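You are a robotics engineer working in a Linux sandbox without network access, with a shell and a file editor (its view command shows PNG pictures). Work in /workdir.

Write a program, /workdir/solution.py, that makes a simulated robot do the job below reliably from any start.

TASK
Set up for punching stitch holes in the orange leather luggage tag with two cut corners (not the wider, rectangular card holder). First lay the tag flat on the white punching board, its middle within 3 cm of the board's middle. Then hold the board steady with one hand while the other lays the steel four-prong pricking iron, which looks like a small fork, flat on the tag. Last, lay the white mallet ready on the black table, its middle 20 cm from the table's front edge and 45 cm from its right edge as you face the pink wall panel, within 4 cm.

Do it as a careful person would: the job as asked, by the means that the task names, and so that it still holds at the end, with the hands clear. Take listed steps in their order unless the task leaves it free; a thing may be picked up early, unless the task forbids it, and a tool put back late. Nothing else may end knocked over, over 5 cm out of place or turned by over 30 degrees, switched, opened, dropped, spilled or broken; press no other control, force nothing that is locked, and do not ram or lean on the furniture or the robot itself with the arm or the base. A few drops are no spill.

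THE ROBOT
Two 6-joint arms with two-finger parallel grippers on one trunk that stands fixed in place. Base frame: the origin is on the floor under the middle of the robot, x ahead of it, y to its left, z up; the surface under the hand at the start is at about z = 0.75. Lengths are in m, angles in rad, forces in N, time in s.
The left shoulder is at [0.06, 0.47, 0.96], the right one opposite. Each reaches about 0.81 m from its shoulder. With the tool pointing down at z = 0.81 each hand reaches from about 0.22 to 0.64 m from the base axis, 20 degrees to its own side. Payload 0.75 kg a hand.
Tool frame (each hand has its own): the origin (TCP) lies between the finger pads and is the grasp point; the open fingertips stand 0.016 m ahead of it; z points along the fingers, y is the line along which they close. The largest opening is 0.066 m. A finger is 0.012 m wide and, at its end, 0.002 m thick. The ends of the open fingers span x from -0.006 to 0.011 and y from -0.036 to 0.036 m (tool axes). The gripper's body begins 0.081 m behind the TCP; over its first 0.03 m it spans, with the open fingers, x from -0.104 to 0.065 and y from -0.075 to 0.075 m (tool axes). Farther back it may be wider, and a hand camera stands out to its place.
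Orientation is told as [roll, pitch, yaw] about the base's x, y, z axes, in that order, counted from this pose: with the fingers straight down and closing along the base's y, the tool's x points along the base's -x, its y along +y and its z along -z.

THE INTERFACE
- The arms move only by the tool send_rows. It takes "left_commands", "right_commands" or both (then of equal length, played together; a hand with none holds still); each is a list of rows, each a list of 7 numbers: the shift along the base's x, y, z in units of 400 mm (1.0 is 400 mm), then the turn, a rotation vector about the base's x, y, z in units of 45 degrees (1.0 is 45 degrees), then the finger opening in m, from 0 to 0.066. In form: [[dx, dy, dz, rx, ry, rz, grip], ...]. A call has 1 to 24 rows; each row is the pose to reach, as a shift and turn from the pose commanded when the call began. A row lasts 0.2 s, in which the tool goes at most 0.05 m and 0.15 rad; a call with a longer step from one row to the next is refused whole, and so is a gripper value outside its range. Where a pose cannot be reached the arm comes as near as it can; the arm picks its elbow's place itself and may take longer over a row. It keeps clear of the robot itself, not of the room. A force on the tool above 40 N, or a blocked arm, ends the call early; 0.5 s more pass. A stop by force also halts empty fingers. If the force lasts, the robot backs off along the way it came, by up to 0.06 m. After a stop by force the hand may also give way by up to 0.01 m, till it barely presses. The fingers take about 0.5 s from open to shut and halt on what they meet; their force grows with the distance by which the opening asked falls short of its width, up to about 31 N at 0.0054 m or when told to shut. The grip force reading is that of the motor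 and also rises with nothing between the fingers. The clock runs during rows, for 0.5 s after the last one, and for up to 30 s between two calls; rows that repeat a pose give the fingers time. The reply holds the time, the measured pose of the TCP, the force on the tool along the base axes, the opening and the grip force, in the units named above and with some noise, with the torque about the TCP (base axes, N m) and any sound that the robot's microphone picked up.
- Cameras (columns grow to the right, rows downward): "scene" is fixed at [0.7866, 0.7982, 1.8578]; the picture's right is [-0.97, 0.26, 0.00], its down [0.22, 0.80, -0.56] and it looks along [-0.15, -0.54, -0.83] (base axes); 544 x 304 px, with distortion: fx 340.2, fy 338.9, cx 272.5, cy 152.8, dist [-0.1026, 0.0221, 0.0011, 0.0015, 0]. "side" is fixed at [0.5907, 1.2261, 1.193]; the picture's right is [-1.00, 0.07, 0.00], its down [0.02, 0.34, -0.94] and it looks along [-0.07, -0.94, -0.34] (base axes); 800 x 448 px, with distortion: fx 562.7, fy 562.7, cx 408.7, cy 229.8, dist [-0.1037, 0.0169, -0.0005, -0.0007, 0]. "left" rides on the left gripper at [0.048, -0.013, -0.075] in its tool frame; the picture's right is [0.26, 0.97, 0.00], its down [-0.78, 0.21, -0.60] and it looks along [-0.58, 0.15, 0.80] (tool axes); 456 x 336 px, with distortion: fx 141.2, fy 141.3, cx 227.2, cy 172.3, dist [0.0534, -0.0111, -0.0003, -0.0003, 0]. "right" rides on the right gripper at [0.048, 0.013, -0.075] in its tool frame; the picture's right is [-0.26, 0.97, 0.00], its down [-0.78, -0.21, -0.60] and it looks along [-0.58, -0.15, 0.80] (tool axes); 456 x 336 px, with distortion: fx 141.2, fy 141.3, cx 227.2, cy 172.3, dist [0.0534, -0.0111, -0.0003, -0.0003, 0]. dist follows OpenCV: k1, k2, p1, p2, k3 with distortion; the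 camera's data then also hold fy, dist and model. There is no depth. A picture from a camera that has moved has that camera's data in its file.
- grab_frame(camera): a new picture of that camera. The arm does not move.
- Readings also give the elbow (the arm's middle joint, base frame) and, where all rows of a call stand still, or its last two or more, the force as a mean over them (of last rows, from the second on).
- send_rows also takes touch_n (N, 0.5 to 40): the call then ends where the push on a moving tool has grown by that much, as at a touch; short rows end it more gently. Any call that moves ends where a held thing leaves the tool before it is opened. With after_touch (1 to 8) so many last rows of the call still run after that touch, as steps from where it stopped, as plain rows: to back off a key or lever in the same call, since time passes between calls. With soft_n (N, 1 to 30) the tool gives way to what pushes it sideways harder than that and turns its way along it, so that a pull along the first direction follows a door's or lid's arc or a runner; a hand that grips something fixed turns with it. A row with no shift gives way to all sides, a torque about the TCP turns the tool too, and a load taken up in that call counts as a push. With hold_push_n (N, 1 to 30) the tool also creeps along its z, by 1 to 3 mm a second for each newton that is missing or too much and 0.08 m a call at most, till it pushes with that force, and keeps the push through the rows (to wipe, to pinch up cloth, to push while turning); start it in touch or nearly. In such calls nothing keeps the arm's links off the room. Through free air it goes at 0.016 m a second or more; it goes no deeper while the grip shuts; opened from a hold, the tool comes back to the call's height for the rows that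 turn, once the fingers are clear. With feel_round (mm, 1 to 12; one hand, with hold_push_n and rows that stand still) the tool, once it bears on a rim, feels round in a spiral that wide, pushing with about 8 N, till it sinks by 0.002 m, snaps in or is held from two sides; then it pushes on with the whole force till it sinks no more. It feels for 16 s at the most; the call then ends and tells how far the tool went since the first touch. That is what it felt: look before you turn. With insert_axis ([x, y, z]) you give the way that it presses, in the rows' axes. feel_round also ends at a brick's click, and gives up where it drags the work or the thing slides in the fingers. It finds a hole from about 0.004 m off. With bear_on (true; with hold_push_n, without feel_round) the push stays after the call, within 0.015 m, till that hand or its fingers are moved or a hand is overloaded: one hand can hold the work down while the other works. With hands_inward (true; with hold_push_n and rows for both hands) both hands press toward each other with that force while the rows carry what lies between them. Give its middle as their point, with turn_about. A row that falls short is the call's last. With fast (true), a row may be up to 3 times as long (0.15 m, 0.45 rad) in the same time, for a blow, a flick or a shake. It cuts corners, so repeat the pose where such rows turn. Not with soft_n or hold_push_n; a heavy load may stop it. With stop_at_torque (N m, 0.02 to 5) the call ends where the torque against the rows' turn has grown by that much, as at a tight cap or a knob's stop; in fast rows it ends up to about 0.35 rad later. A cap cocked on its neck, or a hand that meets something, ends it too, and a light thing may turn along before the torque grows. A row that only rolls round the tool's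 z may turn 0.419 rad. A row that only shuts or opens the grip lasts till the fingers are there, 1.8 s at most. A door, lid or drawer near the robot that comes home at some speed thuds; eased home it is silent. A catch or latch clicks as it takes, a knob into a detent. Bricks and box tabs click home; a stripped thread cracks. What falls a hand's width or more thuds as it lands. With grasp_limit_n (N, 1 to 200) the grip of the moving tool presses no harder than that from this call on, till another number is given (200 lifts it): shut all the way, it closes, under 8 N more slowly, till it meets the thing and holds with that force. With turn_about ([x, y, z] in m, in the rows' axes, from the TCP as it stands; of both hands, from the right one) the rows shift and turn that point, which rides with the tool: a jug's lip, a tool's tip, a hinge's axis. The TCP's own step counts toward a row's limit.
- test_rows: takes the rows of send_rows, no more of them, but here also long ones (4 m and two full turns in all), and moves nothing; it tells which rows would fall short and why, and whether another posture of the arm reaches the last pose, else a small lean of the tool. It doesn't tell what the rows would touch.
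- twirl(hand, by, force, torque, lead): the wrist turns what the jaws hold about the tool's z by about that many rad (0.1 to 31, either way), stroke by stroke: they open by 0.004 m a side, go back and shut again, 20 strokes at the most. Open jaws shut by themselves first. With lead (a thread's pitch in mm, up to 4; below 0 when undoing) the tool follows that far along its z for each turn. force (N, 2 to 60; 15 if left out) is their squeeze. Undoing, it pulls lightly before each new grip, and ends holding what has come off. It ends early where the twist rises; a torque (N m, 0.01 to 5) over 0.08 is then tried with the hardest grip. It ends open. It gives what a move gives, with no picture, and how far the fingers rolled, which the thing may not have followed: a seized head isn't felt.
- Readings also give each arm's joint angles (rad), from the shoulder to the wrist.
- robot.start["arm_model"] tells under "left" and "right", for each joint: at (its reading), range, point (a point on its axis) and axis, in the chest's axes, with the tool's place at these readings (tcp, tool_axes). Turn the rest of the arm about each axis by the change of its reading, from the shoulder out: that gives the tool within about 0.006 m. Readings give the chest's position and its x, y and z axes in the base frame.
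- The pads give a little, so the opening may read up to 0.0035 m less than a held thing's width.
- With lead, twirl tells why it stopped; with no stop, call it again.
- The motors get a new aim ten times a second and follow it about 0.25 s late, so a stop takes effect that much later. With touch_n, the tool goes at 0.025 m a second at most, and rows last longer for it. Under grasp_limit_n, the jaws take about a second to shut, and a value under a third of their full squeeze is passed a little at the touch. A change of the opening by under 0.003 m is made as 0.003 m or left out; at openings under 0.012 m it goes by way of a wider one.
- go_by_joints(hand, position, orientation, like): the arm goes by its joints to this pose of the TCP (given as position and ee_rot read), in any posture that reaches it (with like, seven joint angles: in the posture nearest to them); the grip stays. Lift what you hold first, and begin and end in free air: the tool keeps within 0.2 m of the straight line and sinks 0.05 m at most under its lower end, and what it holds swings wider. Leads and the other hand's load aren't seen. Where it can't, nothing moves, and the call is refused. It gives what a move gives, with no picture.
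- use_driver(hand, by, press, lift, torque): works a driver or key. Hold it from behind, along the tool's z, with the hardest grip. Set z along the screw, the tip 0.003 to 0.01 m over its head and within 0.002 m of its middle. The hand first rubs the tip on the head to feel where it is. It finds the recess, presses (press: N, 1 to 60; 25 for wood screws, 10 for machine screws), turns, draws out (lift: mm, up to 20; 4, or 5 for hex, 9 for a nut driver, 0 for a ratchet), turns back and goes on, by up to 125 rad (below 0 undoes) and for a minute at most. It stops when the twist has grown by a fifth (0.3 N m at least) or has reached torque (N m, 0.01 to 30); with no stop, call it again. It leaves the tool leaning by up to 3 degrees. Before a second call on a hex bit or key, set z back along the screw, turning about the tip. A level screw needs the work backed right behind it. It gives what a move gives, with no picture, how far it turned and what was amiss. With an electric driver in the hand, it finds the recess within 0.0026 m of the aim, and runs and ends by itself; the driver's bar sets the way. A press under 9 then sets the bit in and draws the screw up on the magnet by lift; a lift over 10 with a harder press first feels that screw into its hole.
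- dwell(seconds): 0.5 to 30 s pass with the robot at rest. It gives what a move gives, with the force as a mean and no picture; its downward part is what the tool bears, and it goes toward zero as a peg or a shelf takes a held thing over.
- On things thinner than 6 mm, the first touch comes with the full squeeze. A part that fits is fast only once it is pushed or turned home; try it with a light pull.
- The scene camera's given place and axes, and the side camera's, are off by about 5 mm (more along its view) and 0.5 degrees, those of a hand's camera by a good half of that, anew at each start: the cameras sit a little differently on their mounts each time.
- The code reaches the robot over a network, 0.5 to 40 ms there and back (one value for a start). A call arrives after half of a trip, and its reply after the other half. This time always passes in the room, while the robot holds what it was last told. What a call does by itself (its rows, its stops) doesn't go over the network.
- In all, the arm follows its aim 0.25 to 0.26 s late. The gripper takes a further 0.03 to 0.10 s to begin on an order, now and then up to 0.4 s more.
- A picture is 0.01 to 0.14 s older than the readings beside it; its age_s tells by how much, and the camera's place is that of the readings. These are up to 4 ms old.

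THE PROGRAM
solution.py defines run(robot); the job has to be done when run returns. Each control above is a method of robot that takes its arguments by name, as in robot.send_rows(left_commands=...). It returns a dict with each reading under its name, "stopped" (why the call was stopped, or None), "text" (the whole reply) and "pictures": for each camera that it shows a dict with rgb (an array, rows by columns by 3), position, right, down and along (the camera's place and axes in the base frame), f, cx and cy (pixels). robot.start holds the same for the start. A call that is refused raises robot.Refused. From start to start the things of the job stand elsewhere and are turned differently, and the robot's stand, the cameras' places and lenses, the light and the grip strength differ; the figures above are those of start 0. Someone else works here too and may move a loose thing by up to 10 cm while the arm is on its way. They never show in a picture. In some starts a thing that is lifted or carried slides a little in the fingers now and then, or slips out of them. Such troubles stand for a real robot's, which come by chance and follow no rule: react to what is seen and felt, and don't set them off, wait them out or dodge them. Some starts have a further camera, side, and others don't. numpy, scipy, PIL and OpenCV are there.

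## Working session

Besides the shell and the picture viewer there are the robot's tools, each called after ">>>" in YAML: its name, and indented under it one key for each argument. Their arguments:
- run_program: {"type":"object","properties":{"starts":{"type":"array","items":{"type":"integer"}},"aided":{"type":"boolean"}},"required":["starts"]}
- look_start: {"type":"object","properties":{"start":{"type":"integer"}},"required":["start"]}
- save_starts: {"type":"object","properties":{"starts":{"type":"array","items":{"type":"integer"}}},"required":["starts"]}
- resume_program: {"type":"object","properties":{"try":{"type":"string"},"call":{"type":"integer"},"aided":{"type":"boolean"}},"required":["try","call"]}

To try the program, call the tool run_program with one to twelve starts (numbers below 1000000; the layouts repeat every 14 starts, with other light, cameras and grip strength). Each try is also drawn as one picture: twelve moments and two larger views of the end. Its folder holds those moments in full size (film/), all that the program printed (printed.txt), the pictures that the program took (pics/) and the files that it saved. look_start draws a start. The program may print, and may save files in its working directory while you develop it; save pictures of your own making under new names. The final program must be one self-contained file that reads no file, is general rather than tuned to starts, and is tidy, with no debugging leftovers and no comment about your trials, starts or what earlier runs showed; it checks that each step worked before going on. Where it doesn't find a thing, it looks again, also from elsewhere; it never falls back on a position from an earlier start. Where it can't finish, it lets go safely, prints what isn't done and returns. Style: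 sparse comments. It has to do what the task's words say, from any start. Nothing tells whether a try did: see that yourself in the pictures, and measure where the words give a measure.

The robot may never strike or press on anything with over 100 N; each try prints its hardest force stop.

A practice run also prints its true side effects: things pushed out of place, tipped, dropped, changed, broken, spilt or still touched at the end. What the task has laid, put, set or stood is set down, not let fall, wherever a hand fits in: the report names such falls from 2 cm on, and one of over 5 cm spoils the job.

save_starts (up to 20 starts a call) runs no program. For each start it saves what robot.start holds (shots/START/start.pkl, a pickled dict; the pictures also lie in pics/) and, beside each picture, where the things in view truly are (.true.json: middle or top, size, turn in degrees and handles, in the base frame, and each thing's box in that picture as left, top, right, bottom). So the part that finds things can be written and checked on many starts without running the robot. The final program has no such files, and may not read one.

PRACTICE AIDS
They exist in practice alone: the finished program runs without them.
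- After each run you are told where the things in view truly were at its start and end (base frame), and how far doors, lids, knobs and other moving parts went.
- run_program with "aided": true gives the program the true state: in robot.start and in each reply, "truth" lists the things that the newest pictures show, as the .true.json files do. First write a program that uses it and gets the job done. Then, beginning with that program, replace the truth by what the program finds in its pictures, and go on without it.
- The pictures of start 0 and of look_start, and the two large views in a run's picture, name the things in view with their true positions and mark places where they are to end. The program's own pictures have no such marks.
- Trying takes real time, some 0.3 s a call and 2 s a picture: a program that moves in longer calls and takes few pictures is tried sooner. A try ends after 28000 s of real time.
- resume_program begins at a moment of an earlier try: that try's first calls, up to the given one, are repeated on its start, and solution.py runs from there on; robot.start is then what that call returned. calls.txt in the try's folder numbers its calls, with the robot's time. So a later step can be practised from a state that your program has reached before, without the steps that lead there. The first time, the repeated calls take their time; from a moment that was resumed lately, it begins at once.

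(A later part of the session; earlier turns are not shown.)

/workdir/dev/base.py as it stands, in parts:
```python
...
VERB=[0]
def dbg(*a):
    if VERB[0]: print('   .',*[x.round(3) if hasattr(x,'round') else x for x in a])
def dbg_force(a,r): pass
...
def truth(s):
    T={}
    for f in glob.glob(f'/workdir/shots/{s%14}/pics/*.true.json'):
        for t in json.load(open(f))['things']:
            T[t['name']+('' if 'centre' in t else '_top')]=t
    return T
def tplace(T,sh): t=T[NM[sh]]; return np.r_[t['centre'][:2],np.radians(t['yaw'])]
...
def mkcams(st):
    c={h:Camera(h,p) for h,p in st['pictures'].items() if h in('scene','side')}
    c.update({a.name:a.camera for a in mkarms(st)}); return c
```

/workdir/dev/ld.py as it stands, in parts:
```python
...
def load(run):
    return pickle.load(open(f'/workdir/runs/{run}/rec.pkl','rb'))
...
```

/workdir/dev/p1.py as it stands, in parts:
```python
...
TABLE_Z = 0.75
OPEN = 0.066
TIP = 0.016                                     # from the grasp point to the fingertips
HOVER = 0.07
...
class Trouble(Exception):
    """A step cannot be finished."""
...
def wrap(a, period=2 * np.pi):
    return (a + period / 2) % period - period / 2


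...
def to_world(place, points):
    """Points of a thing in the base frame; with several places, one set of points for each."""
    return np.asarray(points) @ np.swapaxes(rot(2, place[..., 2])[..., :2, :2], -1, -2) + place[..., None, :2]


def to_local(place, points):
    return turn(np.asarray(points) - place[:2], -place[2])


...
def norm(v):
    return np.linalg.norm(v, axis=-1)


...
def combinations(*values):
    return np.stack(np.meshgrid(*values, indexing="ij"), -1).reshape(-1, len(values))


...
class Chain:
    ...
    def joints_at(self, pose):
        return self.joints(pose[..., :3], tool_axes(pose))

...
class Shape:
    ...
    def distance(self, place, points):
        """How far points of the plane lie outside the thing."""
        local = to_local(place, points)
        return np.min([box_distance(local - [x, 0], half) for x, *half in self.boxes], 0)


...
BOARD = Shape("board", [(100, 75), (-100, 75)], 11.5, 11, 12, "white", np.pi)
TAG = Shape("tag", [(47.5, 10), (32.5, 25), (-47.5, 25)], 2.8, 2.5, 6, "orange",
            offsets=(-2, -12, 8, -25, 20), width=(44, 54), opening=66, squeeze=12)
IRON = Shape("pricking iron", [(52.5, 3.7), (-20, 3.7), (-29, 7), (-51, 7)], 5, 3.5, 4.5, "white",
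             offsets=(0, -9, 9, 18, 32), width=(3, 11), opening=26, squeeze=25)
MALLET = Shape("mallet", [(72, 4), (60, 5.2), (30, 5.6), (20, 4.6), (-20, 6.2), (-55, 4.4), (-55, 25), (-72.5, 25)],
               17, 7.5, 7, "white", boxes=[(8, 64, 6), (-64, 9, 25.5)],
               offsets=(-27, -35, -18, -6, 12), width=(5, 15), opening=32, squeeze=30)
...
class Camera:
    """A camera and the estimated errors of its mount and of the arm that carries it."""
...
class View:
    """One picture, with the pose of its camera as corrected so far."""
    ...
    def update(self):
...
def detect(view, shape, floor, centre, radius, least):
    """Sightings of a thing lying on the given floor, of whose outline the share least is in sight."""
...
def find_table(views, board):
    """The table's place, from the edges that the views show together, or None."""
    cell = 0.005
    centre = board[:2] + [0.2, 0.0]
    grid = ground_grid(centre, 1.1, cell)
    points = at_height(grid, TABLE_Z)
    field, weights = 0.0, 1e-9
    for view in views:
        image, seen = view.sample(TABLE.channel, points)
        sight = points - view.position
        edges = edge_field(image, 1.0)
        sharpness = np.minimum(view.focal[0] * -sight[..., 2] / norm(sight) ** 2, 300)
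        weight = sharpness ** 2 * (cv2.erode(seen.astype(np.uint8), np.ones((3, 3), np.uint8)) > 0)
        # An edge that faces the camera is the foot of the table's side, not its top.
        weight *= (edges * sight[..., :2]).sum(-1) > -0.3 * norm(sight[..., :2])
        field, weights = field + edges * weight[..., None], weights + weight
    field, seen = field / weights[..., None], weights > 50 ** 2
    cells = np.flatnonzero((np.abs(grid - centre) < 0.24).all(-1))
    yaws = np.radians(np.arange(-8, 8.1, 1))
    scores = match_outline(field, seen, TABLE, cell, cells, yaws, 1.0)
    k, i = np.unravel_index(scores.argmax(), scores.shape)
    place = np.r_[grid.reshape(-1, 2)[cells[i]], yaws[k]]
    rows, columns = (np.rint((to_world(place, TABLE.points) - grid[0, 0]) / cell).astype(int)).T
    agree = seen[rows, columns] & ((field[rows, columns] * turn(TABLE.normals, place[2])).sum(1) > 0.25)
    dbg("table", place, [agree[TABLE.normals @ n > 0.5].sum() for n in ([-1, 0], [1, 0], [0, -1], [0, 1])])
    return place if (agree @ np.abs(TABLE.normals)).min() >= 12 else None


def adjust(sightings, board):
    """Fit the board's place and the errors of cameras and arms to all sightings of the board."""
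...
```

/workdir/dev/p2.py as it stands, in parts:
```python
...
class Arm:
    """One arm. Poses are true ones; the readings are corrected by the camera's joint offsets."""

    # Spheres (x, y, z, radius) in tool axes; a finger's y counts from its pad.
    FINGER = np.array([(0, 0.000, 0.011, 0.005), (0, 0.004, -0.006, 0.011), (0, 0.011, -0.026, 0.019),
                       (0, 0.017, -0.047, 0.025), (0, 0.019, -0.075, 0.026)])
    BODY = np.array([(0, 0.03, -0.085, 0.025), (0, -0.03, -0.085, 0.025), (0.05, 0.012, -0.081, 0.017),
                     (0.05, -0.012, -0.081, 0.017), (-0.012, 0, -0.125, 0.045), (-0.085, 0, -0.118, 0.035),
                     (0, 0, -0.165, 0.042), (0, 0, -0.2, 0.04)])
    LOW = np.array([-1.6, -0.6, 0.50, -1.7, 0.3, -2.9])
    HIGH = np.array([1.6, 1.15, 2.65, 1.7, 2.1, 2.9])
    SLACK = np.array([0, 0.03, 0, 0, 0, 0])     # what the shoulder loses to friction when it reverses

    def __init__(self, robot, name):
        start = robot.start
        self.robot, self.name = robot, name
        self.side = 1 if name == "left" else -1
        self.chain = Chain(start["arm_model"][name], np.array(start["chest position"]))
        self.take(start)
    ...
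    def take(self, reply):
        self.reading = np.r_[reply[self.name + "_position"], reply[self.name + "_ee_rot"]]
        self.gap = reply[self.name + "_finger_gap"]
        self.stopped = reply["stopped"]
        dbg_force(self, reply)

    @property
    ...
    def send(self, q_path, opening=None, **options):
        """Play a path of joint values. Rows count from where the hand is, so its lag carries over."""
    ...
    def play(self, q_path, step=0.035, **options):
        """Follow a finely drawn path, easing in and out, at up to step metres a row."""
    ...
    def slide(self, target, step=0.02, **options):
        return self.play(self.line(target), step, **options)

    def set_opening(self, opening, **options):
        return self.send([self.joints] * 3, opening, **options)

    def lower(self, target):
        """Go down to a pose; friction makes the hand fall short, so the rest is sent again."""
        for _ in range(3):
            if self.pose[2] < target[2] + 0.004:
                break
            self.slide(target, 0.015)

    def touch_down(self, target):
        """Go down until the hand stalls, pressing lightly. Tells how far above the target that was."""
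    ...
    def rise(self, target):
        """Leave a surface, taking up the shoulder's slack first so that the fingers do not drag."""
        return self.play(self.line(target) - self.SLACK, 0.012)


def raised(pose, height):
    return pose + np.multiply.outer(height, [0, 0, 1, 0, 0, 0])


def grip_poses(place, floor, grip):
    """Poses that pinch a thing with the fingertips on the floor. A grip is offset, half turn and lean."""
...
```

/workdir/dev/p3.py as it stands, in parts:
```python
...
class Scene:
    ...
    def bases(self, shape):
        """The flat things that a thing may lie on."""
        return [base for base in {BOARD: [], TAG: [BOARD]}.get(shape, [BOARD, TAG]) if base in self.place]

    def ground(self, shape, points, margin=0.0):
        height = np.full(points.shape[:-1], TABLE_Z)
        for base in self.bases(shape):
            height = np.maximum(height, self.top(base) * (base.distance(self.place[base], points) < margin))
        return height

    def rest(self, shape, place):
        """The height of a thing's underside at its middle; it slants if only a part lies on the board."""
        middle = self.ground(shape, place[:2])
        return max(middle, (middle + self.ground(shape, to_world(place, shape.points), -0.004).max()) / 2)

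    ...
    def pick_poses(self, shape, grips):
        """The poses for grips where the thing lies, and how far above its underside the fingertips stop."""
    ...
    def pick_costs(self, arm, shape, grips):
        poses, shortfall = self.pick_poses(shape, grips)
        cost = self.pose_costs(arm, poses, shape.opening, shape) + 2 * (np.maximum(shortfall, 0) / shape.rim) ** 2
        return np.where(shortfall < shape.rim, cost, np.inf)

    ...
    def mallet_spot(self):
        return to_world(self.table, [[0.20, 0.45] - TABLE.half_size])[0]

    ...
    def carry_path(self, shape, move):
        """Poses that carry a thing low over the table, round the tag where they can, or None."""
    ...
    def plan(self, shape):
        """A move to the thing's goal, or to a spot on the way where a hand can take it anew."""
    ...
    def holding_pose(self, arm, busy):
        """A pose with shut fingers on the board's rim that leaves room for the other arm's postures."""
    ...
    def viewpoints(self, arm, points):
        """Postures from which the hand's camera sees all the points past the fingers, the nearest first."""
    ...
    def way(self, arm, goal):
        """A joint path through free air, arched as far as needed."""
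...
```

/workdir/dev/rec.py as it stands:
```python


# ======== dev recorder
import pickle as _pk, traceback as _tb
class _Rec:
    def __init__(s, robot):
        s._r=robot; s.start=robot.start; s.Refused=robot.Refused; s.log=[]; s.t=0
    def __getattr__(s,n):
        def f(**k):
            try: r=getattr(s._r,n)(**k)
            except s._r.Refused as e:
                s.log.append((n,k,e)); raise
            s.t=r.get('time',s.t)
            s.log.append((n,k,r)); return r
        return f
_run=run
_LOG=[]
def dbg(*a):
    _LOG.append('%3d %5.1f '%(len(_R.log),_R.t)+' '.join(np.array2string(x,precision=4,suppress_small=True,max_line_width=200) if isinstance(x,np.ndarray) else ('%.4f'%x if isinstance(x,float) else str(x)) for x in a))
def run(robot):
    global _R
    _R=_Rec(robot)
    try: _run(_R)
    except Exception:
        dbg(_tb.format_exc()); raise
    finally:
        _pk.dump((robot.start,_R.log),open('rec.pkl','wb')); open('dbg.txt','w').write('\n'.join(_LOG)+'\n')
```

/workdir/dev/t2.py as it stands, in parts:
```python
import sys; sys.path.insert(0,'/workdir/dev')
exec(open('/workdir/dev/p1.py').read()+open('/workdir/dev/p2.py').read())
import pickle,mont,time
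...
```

```bash
cd /workdir/dev && sed -i 's/HIGH = np.array(\[1.6, 1.15,/HIGH = np.array([1.6, 1.33,/' p2.py && python3 tp.py
```

```text
0 ta R o-2 l-0.45 e1.90/0.91 y6 d0 2s | pr L o0 l0.45 e1.16/0.96 hold(e0.83 gap34) | ma L o-18 l-0.60 e0.86/0.77 via(0.33 -0.17 280) 4s | ma R o-27 l0.00 e1.57/1.00
1 ta R o-2 l0.45 e1.60/0.91 y-80 d0 2s | pr L o0 l-0.30 e1.20/1.00 hold(e1.68 gap39) | ma L o-27 l0.00 e2.00/1.43 via(0.26 0.03 260) 5s | ma R o-27 l-0.15 e0.92/1.53
2 ta R o-2 l0.45 e1.34/0.84 y-73 d0 | pr L o0 l-0.45 e1.66/0.86 hold(e1.68 gap42) | ma L o-27 l0.00 e1.67/1.10 via(0.29 0.03 100) 6s | ma R o-27 l0.00 e1.00/1.59
3 ta R o-2 l-0.30 e1.99/0.87 y35 d0 2s | pr L o0 l0.00 e1.99/1.36 hold(e0.87 gap27) | ma L o-27 l-0.30 e2.01/0.96 via(0.29 -0.04 160) 5s | ma R o-27 l0.00 e1.26/1.31
4 ta R o-2 l-0.30 e1.51/0.93 y0 d0 2s | pr L o0 l0.45 e1.74/1.13 hold(e0.95 gap44) | ma L o-27 l0.00 e2.07/1.78 via(0.29 0.18 80) 4s | ma R o-18 l-0.60 e0.79/1.59 5s
5 ta R o-2 l0.15 e2.19/1.08 y-29 d0 2s | pr L o0 l-0.30 e1.53/0.95 hold(e0.97 gap42) | ma L o-27 l-0.30 e0.97/1.37 via(0.29 0.13 80) 5s | ma R o-27 l-0.45 e0.99/1.48
6 ta R o-2 l0.45 e1.23/0.88 y-78 d0 | pr L o0 l-0.30 e1.71/0.95 hold(e1.58 gap21) | ma L o-27 l0.00 e1.89/1.18 via(0.26 -0.02 260) 5s | ma R o-27 l0.00 e1.05/1.39
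7 ta R o-2 l0.00 e1.33/1.36 via(0.33 -0.09 280) 5s | ta L o-2 l-0.45 e0.96/0.99 y-40 d0 | pr L o-9 l-0.30 e1.64/0.81 hold(e1.37 gap16) | ma L o-27 l-0.15 e1.86/1.03 via(0.33 -0.04 280) 5s | ma R o-27 l0.00 e1.00/1.00
8 ta R o-2 l-0.30 e1.61/0.91 y-85 d0 2s | pr L o0 l0.15 e1.24/0.95 hold(e0.83 gap45) | ma L o-27 l0.00 e1.93/1.64 via(0.26 0.08 260) 5s | ma R o-27 l-0.45 e1.01/1.56
9 ta R o-2 l-0.45 e1.83/0.91 y36 d0 2s | pr L o0 l-0.15 e2.00/1.24 hold(e0.94 gap36) | ma L o-27 l-0.45 e1.82/0.92
10 ta R o-2 l0.00 e2.02/1.11 y-19 d0 2s | pr L o0 l-0.30 e1.15/0.98 hold(e1.07 gap41) | ma L o-27 l0.00 e1.62/1.72 via(0.29 0.16 59) 5s | ma R o-27 l-0.45 e0.82/1.90
11 ta R o-2 l0.45 e1.54/0.93 y-90 d0 2s | pr L o0 l0.00 e1.76/1.11 hold(e0.86 gap31) | ma L o-27 l0.45 e1.59/0.88
12 ta R o-2 l0.45 e1.24/0.99 y-90 d0 | pr L o0 l0.30 e1.68/0.94 hold(e0.94 gap48) | ma L o-27 l0.00 e1.97/1.16 via(0.26 0.03 100) 6s | ma R o-27 l0.00 e1.07/1.46
13 ta R o-2 l-0.15 e1.89/1.08 y68 d0 3s | pr L o9 l0.60 e2.50/1.64 hold(e1.71 gap65) | ma L o-18 l-0.60 e1.24/0.88 3s
```

```bash
cd /workdir/dev && cat > p4.py <<'E'


# ---------------------------------------------------------------- the job

def differs(shape, a, b, shift=0.012, angle=0.15):
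    return norm(a[:2] - b[:2]) > shift or abs(wrap(a[2] - b[2], shape.period)) > angle


class Job(Scene):
    STEPS = {TAG: "the tag does not lie in the middle of the board",
             IRON: "the pricking iron has not been laid on the tag with the board held steady",
             MALLET: "the mallet has not been laid at its place on the table"}
    MIDDLE = np.array([0.35, 0.05])     # of the space in front of the robot

    def __init__(self, robot):
        left, right = Arm(robot, "left"), Arm(robot, "right")
        left.other, right.other = right, left
        super().__init__([left, right])
        self.robot = robot
        self.fixed = [Camera(name, picture) for name, picture in robot.start["pictures"].items()
                      if name not in ("left", "right")]
        self.laid = []

    def look(self, camera, gap=OPEN):
        return View(camera, self.robot.grab_frame(camera=camera.name)["pictures"][camera.name], gap)

    def fixed_views(self):
        return [self.look(camera) for camera in self.fixed]

    def travel(self, arm, q):
        """Take an empty hand to a posture; tells whether it got there."""
        for _ in range(2):
            if arm.play(self.way(arm, q), opening=OPEN):
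                break
        return norm(arm.pose[:3] - arm.chain.pose(q)[:3]) < 0.04

    def park(self, arm):
        if np.abs(arm.joints - arm.home).max() > 0.25:
            self.travel(arm, arm.home)

    def view_from(self, arm, q):
        self.park(arm.other)
        self.travel(arm, q)
        return self.look(arm.camera, arm.gap)

    def sight(self, shape, views, centre, radius, least):
        """The best sighting of a thing within radius of centre, or None."""
        floors = [TABLE_Z]
        if radius < 0.2 and self.bases(shape) and BOARD.distance(self.place[BOARD], centre) < radius + 0.07:
            floors += [TABLE_Z + 0.0065, TABLE_Z + 0.013]
        found = [s for view in views for floor in floors for s in detect(view, shape, floor, centre, radius, least)]
        return max(found, default=None, key=lambda s: s.score / np.sqrt(max(s.grain, 0.001))
                   * (1 if abs(self.rest(shape, s.place) - s.floor) < 0.0035 else 0.6))

    def spot(self, shape, views, centre=None, radius=0.13, least=0.75):
        """Note where a thing lies if the views show it."""
        sighting = self.sight(shape, views, self.place[shape][:2] if centre is None else centre, radius, least)
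        if sighting:
            self.place[shape], self.floor[shape] = sighting.place, self.rest(shape, sighting.place)
        dbg_spot(shape, sighting, self)
        return sighting is not None

    def has_moved(self, shape, views):
        """Whether the views show a thing well away from where it was."""
        sighting = self.sight(shape, views, self.place[shape][:2], 0.13, 0.6)
        dbg("has_moved", shape.name, sighting and (sighting.place - self.place[shape]))
        if sighting is None or not differs(shape, sighting.place, self.place[shape], 0.015):
            return False
        self.place[shape], self.floor[shape] = sighting.place, self.rest(shape, sighting.place)
        return True

    def search(self, shape):
        """Look for a thing with the hands' cameras: round its last place, then all over the table."""
        last = self.place[shape][:2] if shape in self.place else self.MIDDLE
        spots = combinations([0.27, 0.4, 0.53], np.linspace(-0.42, 0.48, 7))
        spots = spots[np.argsort(norm(spots - last))]
        for spot in [last] * 3 + list(spots) * 2:
            arm = self.arms[int(spot[1] < self.random.uniform(-0.08, 0.08))]
            postures = self.viewpoints(arm, spot + combinations([-0.06, 0.06], [-0.06, 0.06]))[:8]
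            if len(postures):
                views = [self.view_from(arm, self.random.choice(postures))]
                if self.spot(shape, views, spot, 0.18, 0.85 if shape is not BOARD else 0.6):
                    return
        raise Trouble("the %s is not to be found" % shape.name)

    def calibrate(self):
        """Look at the board from many postures to learn the arms' and cameras' errors."""
        views = self.fixed_views()
        before = [self.sight(BOARD, [view], self.MIDDLE, 0.35, 0.55) for view in views]
        sightings = [s for s in before if s]
        if not self.spot(BOARD, views, self.MIDDLE, 0.35, 0.55):
            self.search(BOARD)
        board = self.place[BOARD] = self.place[BOARD].copy()
        first = [s.place.copy() for s in sightings]
        fixed = list(sightings)
        for arm in self.arms:
            postures = self.viewpoints(arm, to_world(board, BOARD.corners))
            for q in sorted(most_varied(postures, 6), key=lambda q: arm.side * q[5]):
                views.append(self.view_from(arm, q))
                sighting = self.sight(BOARD, views[-1:], board[:2], 0.12, 0.55)
                if sighting:
                    sightings.append(sighting)
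                    arm.camera.fits += 1
                    adjust(sightings, board)
            views.append(self.view_from(arm, arm.home))
            dbg("calibrated", arm.name, len(postures), arm.camera.fits, np.degrees(arm.camera.error[:6]), board)
        for view in views:
            view.update()
        after = self.fixed_views()
        if min(arm.camera.fits for arm in self.arms) < 4 or self.has_moved(BOARD, after):
            return None
        return views + after

    def survey(self):
        for arm in self.arms:
            self.park(arm)
        for _ in range(3):
            views = self.calibrate()
            if views:
                break
            for camera in self.fixed + [arm.camera for arm in self.arms]:
                camera.error[:], camera.fits = 0, 0
        else:
            raise Trouble("the board is not seen well enough")
        for corner in combinations([-0.1, 0.1], [-0.45, 0.45]):
            self.table = find_table(views, self.place[BOARD])
            if self.table is not None:
                break
            arm = self.arms[int(corner[1] < 0)]
            for q in most_varied(self.viewpoints(arm, (self.place[BOARD][:2] + corner)[None]), 2):
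                views.append(self.view_from(arm, q))
        else:
            raise Trouble("the table's edges are not to be found")
        for shape in (TAG, MALLET, IRON):
            if not self.spot(shape, views, self.MIDDLE, 0.5, 0.9):
                self.search(shape)

    def lift_off(self, arm):
        """Raise a hand from the table or the board, then open it."""
        above = raised(arm.pose, HOVER + 0.01)
        arm.rise(raised(arm.pose, 0.03))
        arm.slide(above, opening=OPEN)

    def let_go(self, arm):
        arm.set_opening(min(OPEN, max(arm.gap + 0.009, 0.016)))
        self.lift_off(arm)

    def find_under(self, arm, shape):
        if not self.spot(shape, [self.look(arm.camera, arm.gap)]):
            self.search(shape)

    def pinch(self, shape, move):
        """Close in on a thing, looking again on the way down; tells whether the fingers hold it."""
        arm, planned = move.arm, self.place[shape]

        def target():
            return self.pick_poses(shape, move.grip[None])[0][0]

        self.park(arm.other)
        if not self.travel(arm, arm.chain.joints_at(raised(target(), HOVER + 0.015))):
            self.doubt += 1
            return False
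        for height, least in ((HOVER, 0.7), (0.03, 0.55)):
            arm.lower(raised(target(), height))
            views = [self.look(arm.camera, arm.gap)]
            found = self.spot(shape, views, least=least)
            if shape is not MALLET and norm(self.place[MALLET][:2] - self.place[shape][:2]) < 0.15:
                self.has_moved(MALLET, views)
            if (not found or differs(shape, planned, self.place[shape], 0.02, 0.2)
                    or self.pick_costs(arm, shape, move.grip[None])[0] == np.inf
                    or self.carry_path(shape, move) is None):
                if height < HOVER:
                    arm.rise(raised(arm.pose, HOVER - height))
                if not found:
                    self.doubt += 0.5
                    self.search(shape)
                return False
        arm.opening = shape.opening
        height = arm.touch_down(target())
        if height < 0.009:
            arm.set_opening(0.0, grasp_limit_n=shape.squeeze)
        dbg("pinch", shape.name, height, arm.gap)
        if height < 0.009 and self.holds(arm, shape):
            return True
        self.doubt += 0.5
        self.let_go(arm)
        self.find_under(arm, shape)
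        return False

    def holds(self, arm, shape):
        return shape.width[0] < arm.gap < shape.width[1]

    def hold_board(self, arm, busy):
        """Press the board down with shut fingers; tells whether they bear on it, with nothing moved meanwhile."""
        pose = self.holding_pose(arm, busy)
        if pose is None or not self.travel(arm, arm.chain.joints_at(raised(pose, HOVER))):
            self.doubt += 1
            return False
        views = [self.look(arm.camera, arm.gap)] + self.fixed_views()
        if any([self.has_moved(BOARD, views), self.has_moved(TAG, views)]):
            return False
        arm.opening = 0.0
        height = arm.touch_down(pose)
        dbg("hold", height, arm.pose, arm.force)
        if not -0.009 < height < 0.007:
            self.doubt += 1
            self.lift_off(arm)
            return False
        arm.send([arm.joints] * 5, hold_push_n=6, bear_on=True, insert_axis=[0, 0, -1])
        dbg("bear", arm.pose, arm.force, arm.stopped)
        return True

    def carry(self, shape, move, path):
        """Lift a pinched thing, take it along the path and set it down; tells whether it came all the way."""
        arm = move.arm
        arrived = arm.rise(path[0]) and self.holds(arm, shape)
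        dbg("lifted", arm.gap, (arm.pose - path[0]) * 1e3)
        arrived = arrived and arm.play(arm.chain.joints_at(path), 0.02) and self.holds(arm, shape)
        dbg("carried", arm.gap, (arm.pose - path[-1]) * 1e3)
        if arrived:
            arm.touch_down(grip_poses(move.goal[:3], move.goal[3], move.grip))
        elif arm.gap > shape.width[0]:
            self.set_down(arm)
        arrived = arrived and self.holds(arm, shape)
        dbg("put", arm.gap, arrived)
        self.place[shape] = np.r_[arm.pose[:2], move.goal[2]]
        self.let_go(arm)
        return arrived

    def set_down(self, arm):
        """Lower what a hand holds onto whatever is below it."""
        pose = arm.pose
        floor = self.ground(MALLET, pose[:2])
        arm.touch_down(np.r_[pose[:2], floor + TIP * np.cos(pose[4]), pose[3:]])

    def transfer(self, shape):
        """One go at moving a thing to its goal or toward it."""
        move = self.plan(shape)
        if move is None:
            raise Trouble("the %s lies where the fingers cannot take it" % shape.name)
        arm = move.arm
        dbg("PLAN", shape.name, arm.name, move.grip, move.goal, move.final)
        if not self.pinch(shape, move):
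            return
        path = self.carry_path(shape, move)
        steady = shape is IRON and move.final
        if steady:
            busy = arm.chain.joints_at(np.vstack([path[::2], raised(path[-1], np.array([-0.016, 0.03, HOVER]))]))
            ready = self.hold_board(arm.other, busy)
        else:
            ready = not (shape is TAG and self.has_moved(BOARD, self.fixed_views()))
        if not ready:
            self.let_go(arm)
            return
        arrived = self.carry(shape, move, path)
        if steady:
            dbg("holder", arm.other.pose, arm.other.force)
            self.lift_off(arm.other)
            self.park(arm.other)
        self.find_under(arm, shape)
        if arrived and move.final:
            self.laid.append(shape)
            self.doubt = 0.0
            if shape is not MALLET:
                self.review(arm)

    def review(self, arm):
        """Look afresh at the board and what lies on it."""
        postures = self.viewpoints(arm, to_world(self.place[BOARD], 0.8 * BOARD.corners))
        views = [self.view_from(arm, q) for q in postures[:1]]
        for shape in [BOARD] + [shape for shape in self.laid if shape is not MALLET]:
            if not self.spot(shape, views, least=0.6):
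                self.search(shape)

    def in_place(self, shape):
        place = self.place[shape]
        if shape is TAG:
            return norm(place[:2] - self.place[BOARD][:2]) < 0.022
        if shape is IRON:
            ends = to_local(self.place[TAG], to_world(place, [(0.03, 0), (-0.03, 0)]))
            return (np.abs(ends) < [0.052, 0.024]).all()
        return norm(place[:2] - self.mallet_spot()) < 0.027 and self.floor[MALLET] == TABLE_Z

    def next_thing(self):
        """The thing of the first step that is not done; the steps after it have to follow it again."""
        for k, shape in enumerate(self.STEPS):
            if shape not in self.laid or not self.in_place(shape):
                del self.laid[k:]
                return shape
        return None

    def work(self):
        self.survey()
        for _ in range(24):
            shape = self.next_thing()
            if shape is None:
                self.review(self.arms[0])
                if self.next_thing() is None:
                    return
            else:
                self.transfer(shape)
        raise Trouble("too many attempts went wrong")

    def withdraw(self):
        """Set down whatever is still held and take both hands away."""
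        for arm in self.arms:
            if arm.opening == 0 and arm.gap > IRON.width[0]:
                self.set_down(arm)
                self.let_go(arm)
            elif arm.pose[2] < TABLE_Z + HOVER:
                self.lift_off(arm)
        for arm in self.arms:
            self.park(arm)


def most_varied(postures, count):
    spread = postures * [2, 1, 1, 1.5, 1.5, 0.6]
    chosen = []
    for _ in range(min(count, len(postures))):
        chosen.append(np.argmax(cdist(spread, spread[chosen] if chosen else spread.mean(0)[None]).min(1)))
    return postures[chosen]


def run(robot):
    job = Job(robot)
    try:
        job.work()
    except (Trouble, robot.Refused) as trouble:
        print("Stopped:", trouble)
    job.withdraw()
    job.next_thing()
    left = [text for shape, text in job.STEPS.items() if shape not in job.laid]
    print("Not done: " + "; ".join(left) + "." if left else "The tag, the pricking iron and the mallet are laid out.")
E
python3 - <<'E'
s=open('/workdir/dev/p2.py').read()
s=s.replace('''        self.stopped = reply["stopped"]
        dbg_force(self, reply)
''','''        self.stopped = reply["stopped"]
        dbg_force(self, reply)
''')
open('/workdir/dev/p2.py','w').write(s)
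s=open('/workdir/dev/rec.py').read()
s=s.replace("def run(robot):\n    global _R",'''def dbg_force(arm,reply):
    arm.force=np.array(reply[arm.name+'_contact_force'])
    o=getattr(arm,'other',None)
    if o is not None and o.opening==0 and o.gap<.003: dbg('   other',np.array(reply[o.name+'_position'])-o.reading[:3],np.array(reply[o.name+'_contact_force']))
def dbg_spot(shape,s,job):
    dbg('spot',shape.name,*((s.view.camera.name,s.place,'floor %.4f/%.4f score %.2f sup %.2f vis %.2f grain %.1f'%(s.floor,job.floor[shape],s.score,s.support,s.visible,s.grain*1e3)) if s else ('NONE',)))
def run(robot):
    global _R''').replace('precision=4','precision=3')
open('/workdir/dev/rec.py','w').write(s)
E
cat > build.sh <<'E'
#!/bin/bash
# build.sh        -> solution.py with recorder;  build.sh final -> clean solution.py
cd /workdir
if [ "$1" = final ]; then cat dev/p1.py dev/p2.py dev/p3.py dev/p4.py | grep -vE '^\s*dbg(_[a-z]+)?\(' > solution.py
else cat dev/p1.py dev/p2.py dev/p3.py dev/p4.py $1 dev/rec.py > solution.py; fi
python3 -m py_compile solution.py && rm -rf __pycache__
E
chmod +x build.sh; ./build.sh
cat > /tmp/a.py <<'E'
import sys; sys.path.insert(0,'/workdir/dev')
from base import *
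VERB[0]=1
for s in range(20):
    st=pickle.load(open(f'/workdir/shots/{s}/start.pkl','rb')); T=truth(s); t=T['black work table_top']['top']; C=mkcams(st)
    t0=time.time(); VERB[0]=0
    p=find_table([View(C[h],st['pictures'][h]) for h in('scene','side')],tplace(T,BOARD)); 
    print(s,None if p is None else ((p-[t[0],t[1]-.008,0])*[1e3,1e3,57]).round(),'%.1f'%(time.time()-t0),end='; ')
E
python3 /tmp/a.py
```

```text
0 [ -4. -61.   0.] 0.4; 1 [ 7. -8.  0.] 0.4; 2 [  3. -25.   0.] 0.3; 3 [ -8. -11.   0.] 0.3; 4 [  0. -45.   0.] 0.3; 5 [ -2. -27.   1.] 0.3; 6 [  1. -22.   0.] 0.3; 7 [-14.  -4.   0.] 0.3; 8 [ -6. -35.   0.] 0.3; 9 [ 3. 24.  0.] 0.3; 10 [ -6. -20.  -1.] 0.4; 11 [10. 35.  0.] 0.5; 12 [ 0. -5.  0.] 0.3; 13 [ 31. -14.   0.] 0.3; 14 [ 1. 19.  0.] 0.3; 15 [ 7. -8.  0.] 0.3; 16 [ -7. -45.   0.] 0.3; 17 [7. 4. 0.] 0.3; 18 [  5. -15.   0.] 0.3; 19 [ -2. -17.   0.] 0.4; 
```

```bash
cd /workdir/dev && python3 - <<'E'
s=open('p1.py').read()
s=s.replace('''        sharpness = np.minimum(view.focal[0] * -sight[..., 2] / norm(sight) ** 2, 300)
        weight = sharpness ** 2 *''','''        precision = np.minimum(-sight[..., 2] / norm(sight) ** 2, 1.5)
        weight = precision ** 2 *''').replace("weights > 50 ** 2","weights > 0.04")
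open('p1.py','w').write(s)
E
python3 /tmp/a.py; ./build.sh
```

```text
0 [-4.  9.  0.] 0.4; 1 [ 7. -8.  0.] 0.4; 2 [  3. -25.   0.] 0.4; 3 [ -3. -11.   0.] 0.5; 4 [  0. -45.   0.] 0.4; 5 [-17. -22.   0.] 0.3; 6 [ 1. -7.  0.] 0.3; 7 [-14.  -4.   0.] 0.5; 8 [ -6. -35.   0.] 0.3; 9 [ 3. 24.  0.] 0.3; 10 [14. -5.  0.] 0.3; 11 [10. 35.  0.] 0.3; 12 [ 0. -5.  0.] 0.3; 13 [ 31. -14.   0.] 0.4; 14 [ 1. 14.  0.] 0.3; 15 [ 7. -3.  0.] 0.3; 16 [ -7. -45.  -1.] 0.3; 17 [7. 4. 0.] 0.3; 18 [  5. -15.   0.] 0.4; 19 [ -2. -17.   0.] 0.4; 
```

>>> run_program:
  starts: [1]

```text
start 1: the program ran to its end; ended at 383 s after 239 calls; force stops 0; side effects: none; picture: runs/005_start1/film.png
truly, at the start (base frame, m): leather luggage tag middle [0.284, -0.183, 0.751], turned 0.0 degrees; punching board top [0.417, 0.012, 0.761], turned 85.0 degrees; punching board middle [0.417, 0.012, 0.756], turned 175.0 degrees; four-prong pricking iron middle [0.377, 0.138, 0.752], turned 2.0 degrees; mallet middle [0.261, 0.245, 0.757], turned 168.0 degrees; black work table top [0.61, 0.008, 0.75], turned -90.0 degrees; tape backing scrap middle [0.638, -0.101, 0.75], its own corners [[0.621, -0.1, 0.75], [0.623, -0.108, 0.75], [0.652, -0.103, 0.75], [0.65, -0.096, 0.75]], 100% lying open; pencil middle [0.674, -0.088, 0.754], turned -176.0 degrees; metal bowl middle [0.67, -0.368, 0.771], turned -90.0 degrees; thread reel middle [0.735, -0.143, 0.765], turned -115.0 degrees; leather card holder middle [0.656, 0.117, 0.751], turned -69.0 degrees; clear ruler middle [0.65, 0.212, 0.752], turned 151.0 degrees; long leather sliver middle [0.809, -0.248, 0.751], its own corners [[0.774, -0.271, 0.751], [0.778, -0.277, 0.751], [0.817, -0.251, 0.752], [0.84, -0.219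, 0.752]], 100% lying open; smudged leather panel middle [0.811, -0.135, 0.751], its own corners [[0.771, -0.093, 0.751], [0.788, -0.193, 0.751], [0.846, -0.175, 0.751], [0.837, -0.078, 0.751]], 100% lying open; long leather tab middle [0.819, -0.187, 0.752], its own corners [[0.83, -0.122, 0.753], [0.764, -0.223, 0.751], [0.805, -0.251, 0.751], [0.87, -0.152, 0.753]], 100% lying open
truly, at the end (base frame, m): leather luggage tag middle [0.421, 0.016, 0.763], turned -34.0 degrees; punching board top [0.428, 0.012, 0.761], turned 86.0 degrees; punching board middle [0.428, 0.012, 0.756], turned 176.0 degrees; four-prong pricking iron middle [0.421, 0.012, 0.767], turned -35.0 degrees; mallet middle [0.369, -0.155, 0.757], turned -150.0 degrees; black work table top [0.61, 0.008, 0.75], turned -90.0 degrees; double-sided tape roll middle [0.591, 0.456, 0.758], turned -90.0 degrees; lining cloth middle [0.652, 0.344, 0.756], its own corners [[0.49, 0.526, 0.75], [0.461, 0.37, 0.75], [0.722, 0.162, 0.751], [0.818, 0.365, 0.756]], 100% lying open; metal bowl middle [0.67, -0.368, 0.771], turned -90.0 degrees; clear ruler middle [0.65, 0.212, 0.752], turned 151.0 degrees
The tag, the pricking iron and the mallet are laid out.
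```

```bash
cd /workdir && grep -v '   other' runs/005_start1/dbg.txt | cut -c1-170 | head -230
```

```text
  4   5.0 spot board scene [0.422 0.007 3.079] floor 0.7500/0.7500 score 0.70 sup 0.88 vis 1.00 grain 5.6
 18  29.6 calibrated left 32 6 [ 0.953  0.012 -0.055 -3.541 -0.705  1.01 ] [0.416 0.007 3.062]
 33  52.5 calibrated right 30 6 [-0.099 -0.273  0.789 -1.322  0.645 -3.174] [0.414 0.009 3.052]
 35  52.5 has_moved board [-0.    -0.     0.015]
 35  52.5 table [0.609 0.004 0.   ] [np.int64(56), np.int64(52), np.int64(43), np.int64(15)]
 35  52.5 spot tag right [ 0.281 -0.184 -0.005] floor 0.7500/0.7500 score 0.74 sup 1.00 vis 1.00 grain 1.7
 35  52.5 spot mallet left [0.259 0.243 2.919] floor 0.7500/0.7500 score 0.79 sup 1.00 vis 1.00 grain 3.1
 35  52.5 spot pricking iron left [0.376 0.135 0.031] floor 0.7500/0.7500 score 0.83 sup 1.00 vis 1.00 grain 1.1
 35  52.5 direct tag 0.7491
 35  52.5 PLAN tag right [-0.002  0.     0.45 ] [0.414 0.009 4.884 0.761 0.423] True
 38  65.8 spot tag right [ 0.279 -0.186 -0.007] floor 0.7500/0.7500 score 0.81 sup 1.00 vis 1.00 grain 1.2
 40  67.4 spot tag right [ 0.28  -0.186 -0.008] floor 0.7500/0.7500 score 0.78 sup 1.00 vis 1.00 grain 1.0
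 42  69.0   before touch right [-0.614 -0.94   7.408  3.75   6.707 -1.432]
 43  70.5   press [-0.693 -1.912 -0.498  6.328 10.049  4.028] -2.0000 [-1.2 -2.9 10. ]
 44  71.4   press [-0.498 -1.81  -0.6    5.311 10.026  0.025] -4.4978 [-5.1 -5.4 17. ]
 45  77.4 pinch tag -0.0006 0.0566
 49  82.0 spot tag right [ 0.279 -0.186 -0.007] floor 0.7500/0.7500 score 0.76 sup 1.00 vis 1.00 grain 1.3
 49  82.0 direct tag 0.8073
 49  82.0 PLAN tag right [-0.002  0.     0.45 ] [0.414 0.009 4.884 0.761 0.424] True
 53  85.9 spot tag right [ 0.279 -0.186 -0.007] floor 0.7500/0.7500 score 0.78 sup 1.00 vis 1.00 grain 1.2
 55  87.5 spot tag right [ 0.28  -0.186 -0.008] floor 0.7500/0.7500 score 0.80 sup 1.00 vis 1.00 grain 1.0
 57  89.1   before touch right [ -2.021  -1.789   6.761 -10.469   5.333  -0.581]
 58  90.6   press [-1.068 -0.667 -0.285 -3.209  4.399 10.758] -2.0000 [-2.8 -4.1  8.4]
 59  91.5   press [-0.79  -0.261 -0.599  4.771  2.211 20.824] -4.2850 [-2.4 -4.1 14.9]
 60  94.8 pinch tag -0.0006 0.0493
 62  94.8 has_moved board [ 0.    -0.     0.027]
 63  96.6 lifted 0.0493 [ 2.338 -0.099 -6.257  4.24  -7.771  8.588]
 64 100.2 carried 0.0493 [  2.052  -2.109   5.466   8.17  -41.038  -4.877]
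 66 101.8   before touch right [    0.419    -0.259     7.12     -0.736     2.522 -6283.757]
 67 103.3   press [    0.337    -0.234     0.256    -1.606     4.789 -6288.364] -2.0000 [1.7 1.2 6.4]
 67 103.3 put 0.0493 True
 71 108.2 spot tag right [0.415 0.007 4.877] floor 0.7630/0.7615 score 0.74 sup 1.00 vis 1.00 grain 1.3
 73 110.3 spot board NONE
 76 117.2 spot board NONE
 80 127.9 spot board right [0.446 0.007 3.049] floor 0.7500/0.7500 score 0.45 sup 0.75 vis 0.55 grain 1.6
 80 127.9 spot tag right [0.416 0.005 4.877] floor 0.7630/0.7615 score 0.75 sup 1.00 vis 1.00 grain 1.4
 80 127.9 direct tag 0.3005
 80 127.9 PLAN tag left [-0.002  0.    -0.3  ] [0.446 0.007 5.405 0.761 0.401] True
 85 140.9 spot tag left [0.414 0.007 4.876] floor 0.7630/0.7615 score 0.76 sup 1.00 vis 1.00 grain 0.9
 88 143.3 spot tag left [0.415 0.008 4.878] floor 0.7630/0.7615 score 0.67 sup 1.00 vis 1.00 grain 0.8
 90 144.8   before touch left [    0.705    -0.85     10.268     3.075    -5.83  -6284.793]
 91 146.6   press [    1.715    -1.815     1.791     5.685   -12.457 -6283.672] -2.0000 [-6.9  7.1  9.2]
 92 148.9 pinch tag 0.0018 0.0493
 94 148.9 has_moved board [-0.029  0.002  0.012]
 97 153.7 direct tag 0.2534
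 97 153.7 PLAN tag left [-0.002  0.    -0.3  ] [0.417 0.008 5.68  0.761 0.215] True
102 158.4 spot tag left [0.413 0.008 4.874] floor 0.7630/0.7615 score 0.75 sup 1.00 vis 1.00 grain 0.9
104 160.0 spot tag left [0.414 0.007 4.873] floor 0.7630/0.7615 score 0.73 sup 1.00 vis 1.00 grain 0.8
106 161.5   before touch left [   -0.985     0.961     7.627    -2.033     6.021 -6283.438]
107 163.1   press [   -0.428     0.04      1.26     -1.513     1.169 -6284.647] -2.0000 [-3.7  5.2 12.4]
108 165.6 pinch tag 0.0013 0.0493
110 165.6 has_moved board None
111 168.0 lifted 0.0493 [   -0.151     3.949   -10.739     0.2      14.843 -6287.659]
112 170.5 carried 0.0493 [    1.192     0.875     5.974    35.198    -0.486 -6294.872]
115 172.8   before touch left [   -0.439     0.512     7.752    -1.623     0.031 -6284.744]
116 174.3   press [    0.401     0.231     1.293    -3.199    -5.347 -6286.779] -2.0000 [ 2.3 -2.5  7.6]
116 174.3 put 0.0493 True
120 179.2 spot tag left [0.418 0.009 5.676] floor 0.7630/0.7615 score 0.76 sup 1.00 vis 1.00 grain 1.0
122 183.3 spot board NONE
125 192.3 spot board NONE
129 202.6 spot board right [ 0.423  0.006 -0.071] floor 0.7500/0.7500 score 0.47 sup 0.91 vis 0.79 grain 1.5
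129 202.6 spot tag left [0.419 0.01  5.681] floor 0.7630/0.7615 score 0.71 sup 1.00 vis 1.00 grain 1.7
129 202.6 direct pricking iron 0.1837
129 202.6 PLAN pricking iron left [ 0.   0.  -0.3] [0.419 0.01  5.681 0.764 0.   ] True
133 209.9 spot pricking iron left [0.377 0.134 0.039] floor 0.7500/0.7500 score 0.79 sup 0.96 vis 1.00 grain 1.0
135 211.6 spot pricking iron left [0.378 0.135 0.039] floor 0.7500/0.7500 score 0.76 sup 0.94 vis 1.00 grain 0.8
137 213.7   before touch left [-0.219  2.266  6.537  8.006  0.407 -3.613]
138 215.2   press [-1.669  3.598  0.732 18.233  5.293 -5.285] -2.0000 [-7.9  8.7 11.8]
139 216.9 pinch pricking iron 0.0007 0.0054
139 216.9 hold 3.5065 [ 0.498 -0.064  0.775  0.25   0.7    5.236] 0.0215
143 220.5 has_moved board [ 0.002 -0.    -0.008]
143 220.5 has_moved tag [ 0.001 -0.    -0.015]
145 223.6   before touch right [   -1.682     1.328     8.714    -1.323    -0.94  -6280.996]
146 225.1   press [    0.79      2.286     1.545     5.78      0.909 -6278.862] -2.0000 [-6.2 -4.8  6.9]
146 225.1 hold 0.0015 [ 0.499 -0.061  0.777  0.256  0.701 -1.043] [-6.2 -4.8  6.9]
147 226.6 bear [ 0.5   -0.06   0.776  0.261  0.706 -1.036] [-10.6  -7.8  10.2] None
148 228.3 lifted 0.0054 [-1.317  2.891 -8.812  9.9    9.326 -4.139]
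149 230.8 carried 0.0054 [  4.503  -1.298  14.872 -30.741 -15.903  20.856]
151 232.3   before touch left [    1.025    -1.919    11.844    -2.311    -4.046 -6286.651]
152 234.0   press [    1.862    -3.268     1.351    -1.801    -8.088 -6285.606] -2.0000 [-1.7  1.4  8.2]
152 234.0 put 0.0054 True
155 238.9 holder [ 0.5   -0.06   0.776  0.261  0.706 -1.036] [-10.6  -7.8  10.2]
159 245.9 spot pricking iron left [0.421 0.008 5.668] floor 0.7630/0.7643 score 0.74 sup 0.94 vis 0.92 grain 1.0
161 250.2 spot board left [0.427 0.009 3.069] floor 0.7500/0.7500 score 0.88 sup 1.00 vis 0.86 grain 1.7
161 250.2 spot tag left [0.421 0.012 5.69 ] floor 0.7630/0.7615 score 0.61 sup 0.91 vis 1.00 grain 1.8
161 250.2 spot pricking iron left [0.421 0.009 5.675] floor 0.7630/0.7643 score 0.59 sup 0.86 vis 1.00 grain 1.7
161 250.2 direct mallet 2.9017
161 250.2 relay 0.0014
161 250.2 PLAN mallet left [-0.027  3.142  0.   ] [ 0.259 -0.015  4.538  0.75   0.   ] False
165 260.2 spot mallet left [0.263 0.242 2.93 ] floor 0.7500/0.7500 score 0.84 sup 0.98 vis 0.91 grain 1.1
167 261.9 spot mallet left [0.238 0.246 6.077] floor 0.7500/0.7500 score 0.78 sup 0.93 vis 0.54 grain 0.7
168 263.9 direct mallet 5.8540
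168 263.9 relay 0.3673
168 263.9 PLAN mallet left [-0.027  0.     0.45 ] [ 0.284 -0.015  1.396  0.75   0.   ] False
171 271.4 spot mallet left [0.263 0.241 2.932] floor 0.7500/0.7500 score 0.85 sup 0.98 vis 1.00 grain 1.3
171 271.4 direct mallet 2.8994
171 271.4 relay 0.0007
171 271.4 PLAN mallet left [-0.027  3.142  0.   ] [ 0.259 -0.015  4.538  0.75   0.   ] False
174 278.9 spot mallet left [0.263 0.241 2.929] floor 0.7500/0.7500 score 0.84 sup 0.98 vis 0.91 grain 1.1
176 280.6 spot mallet left [0.241 0.246 6.08 ] floor 0.7500/0.7500 score 0.74 sup 0.90 vis 0.54 grain 0.7
177 282.6 direct mallet 5.8448
177 282.6 relay 0.2680
177 282.6 PLAN mallet left [-0.018  3.142 -0.15 ] [ 0.259 -0.015  1.745  0.75   0.   ] False
181 295.4 spot mallet left [0.231 0.249 6.075] floor 0.7500/0.7500 score 0.55 sup 0.78 vis 0.76 grain 1.0
183 297.0 spot mallet left [0.261 0.243 2.928] floor 0.7500/0.7500 score 0.78 sup 1.00 vis 0.50 grain 0.7
184 299.1 direct mallet 2.9006
184 299.1 relay 0.0011
184 299.1 PLAN mallet left [-0.027  3.142  0.   ] [ 0.259 -0.015  4.538  0.75   0.   ] False
188 311.2 spot mallet left [0.262 0.241 2.936] floor 0.7500/0.7500 score 0.83 sup 0.98 vis 0.89 grain 1.1
190 312.9 spot mallet left [0.264 0.241 2.932] floor 0.7500/0.7500 score 0.76 sup 0.91 vis 0.85 grain 0.9
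192 314.9   before touch left [   -1.543     1.844     7.504     6.413     6.932 -6283.721]
193 316.5   press [    0.043     0.299    -0.439     0.669    -0.873 -6281.624] -2.0000 [-1.2  0.8 10.9]
194 317.4   press [    0.143     0.199    -0.439     0.648    -0.901 -6282.632] -4.4389 [-3.8  4.6 22.1]
195 318.7 pinch mallet -0.0004 0.0099
196 320.4 lifted 0.0096 [   -3.036     2.878    -8.33      4.835     7.69  -6285.03 ]
197 324.1 carried 0.0096 [    5.483    -1.872     7.801    -7.855   -46.188 -6282.998]
200 326.4   before touch left [    0.092     0.262     7.839    -0.484     5.869 -6287.322]
201 327.9   press [    1.209     0.303     0.563    -1.063     7.678 -6287.465] -2.0000 [-1.1  3.5 11.7]
201 327.9 put 0.0096 True
205 332.7 spot mallet left [ 0.261 -0.014  4.537] floor 0.7500/0.7500 score 0.81 sup 0.96 vis 0.94 grain 1.1
205 332.7 direct mallet 0.0143
205 332.7 PLAN mallet right [-0.027  3.142  0.   ] [ 0.369 -0.156  3.665  0.75   0.   ] True
209 341.9 spot mallet right [ 0.259 -0.014  4.531] floor 0.7500/0.7500 score 0.84 sup 0.98 vis 0.93 grain 1.1
211 343.6 spot mallet right [ 0.255 -0.036  1.389] floor 0.7500/0.7500 score 0.82 sup 0.97 vis 0.54 grain 0.8
212 345.6 direct mallet 0.4067
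212 345.6 PLAN mallet right [-0.027  0.     0.3  ] [ 0.369 -0.156  0.785  0.75   0.   ] True
215 349.4 spot mallet right [ 0.259 -0.015  4.532] floor 0.7500/0.7500 score 0.83 sup 0.98 vis 1.00 grain 1.3
215 349.4 direct mallet 0.0135
215 349.4 PLAN mallet right [-0.027  3.142  0.   ] [ 0.369 -0.156  3.665  0.75   0.   ] True
218 352.4 spot mallet right [ 0.259 -0.014  4.532] floor 0.7500/0.7500 score 0.84 sup 0.98 vis 0.91 grain 1.1
220 354.1 spot mallet right [ 0.259 -0.013  4.531] floor 0.7500/0.7500 score 0.83 sup 0.98 vis 0.87 grain 0.9
222 355.9   before touch right [   -1.149    -0.747     6.327    -2.591     4.28  -6282.569]
223 357.4   press [   -1.38     -1.257     2.142     0.725     6.151 -6279.402] -2.0000 [-0.4  0.7 12.4]
224 358.7 pinch mallet 0.0021 0.0099
225 360.4 lifted 0.0096 [    1.171    -5.267   -13.033     0.228    21.227 -6287.195]
226 363.7 carried 0.0096 [    1.305     5.496     8.797   -24.002   -19.902 -6283.725]
230 367.0   before touch right [   -1.023    -0.949     7.318     0.853     4.656 -6281.656]
231 368.5   press [   -0.663    -1.028     0.361     0.03      4.73  -6283.403] -2.0000 [-7.9 -6.4 11.2]
231 368.5 put 0.0096 True
235 373.0 spot mallet right [ 0.367 -0.157  3.649] floor 0.7500/0.7500 score 0.84 sup 0.98 vis 0.91 grain 1.1
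238 379.2 spot board left [0.426 0.008 3.068] floor 0.7500/0.7500 score 0.84 sup 1.00 vis 0.86 grain 1.6
238 379.2 spot tag left [0.42  0.011 5.687] floor 0.7630/0.7615 score 0.60 sup 0.91 vis 1.00 grain 1.6
238 379.2 spot pricking iron left [0.42  0.007 5.672] floor 0.7630/0.7643 score 0.58 sup 0.86 vis 1.00 grain 1.4
```

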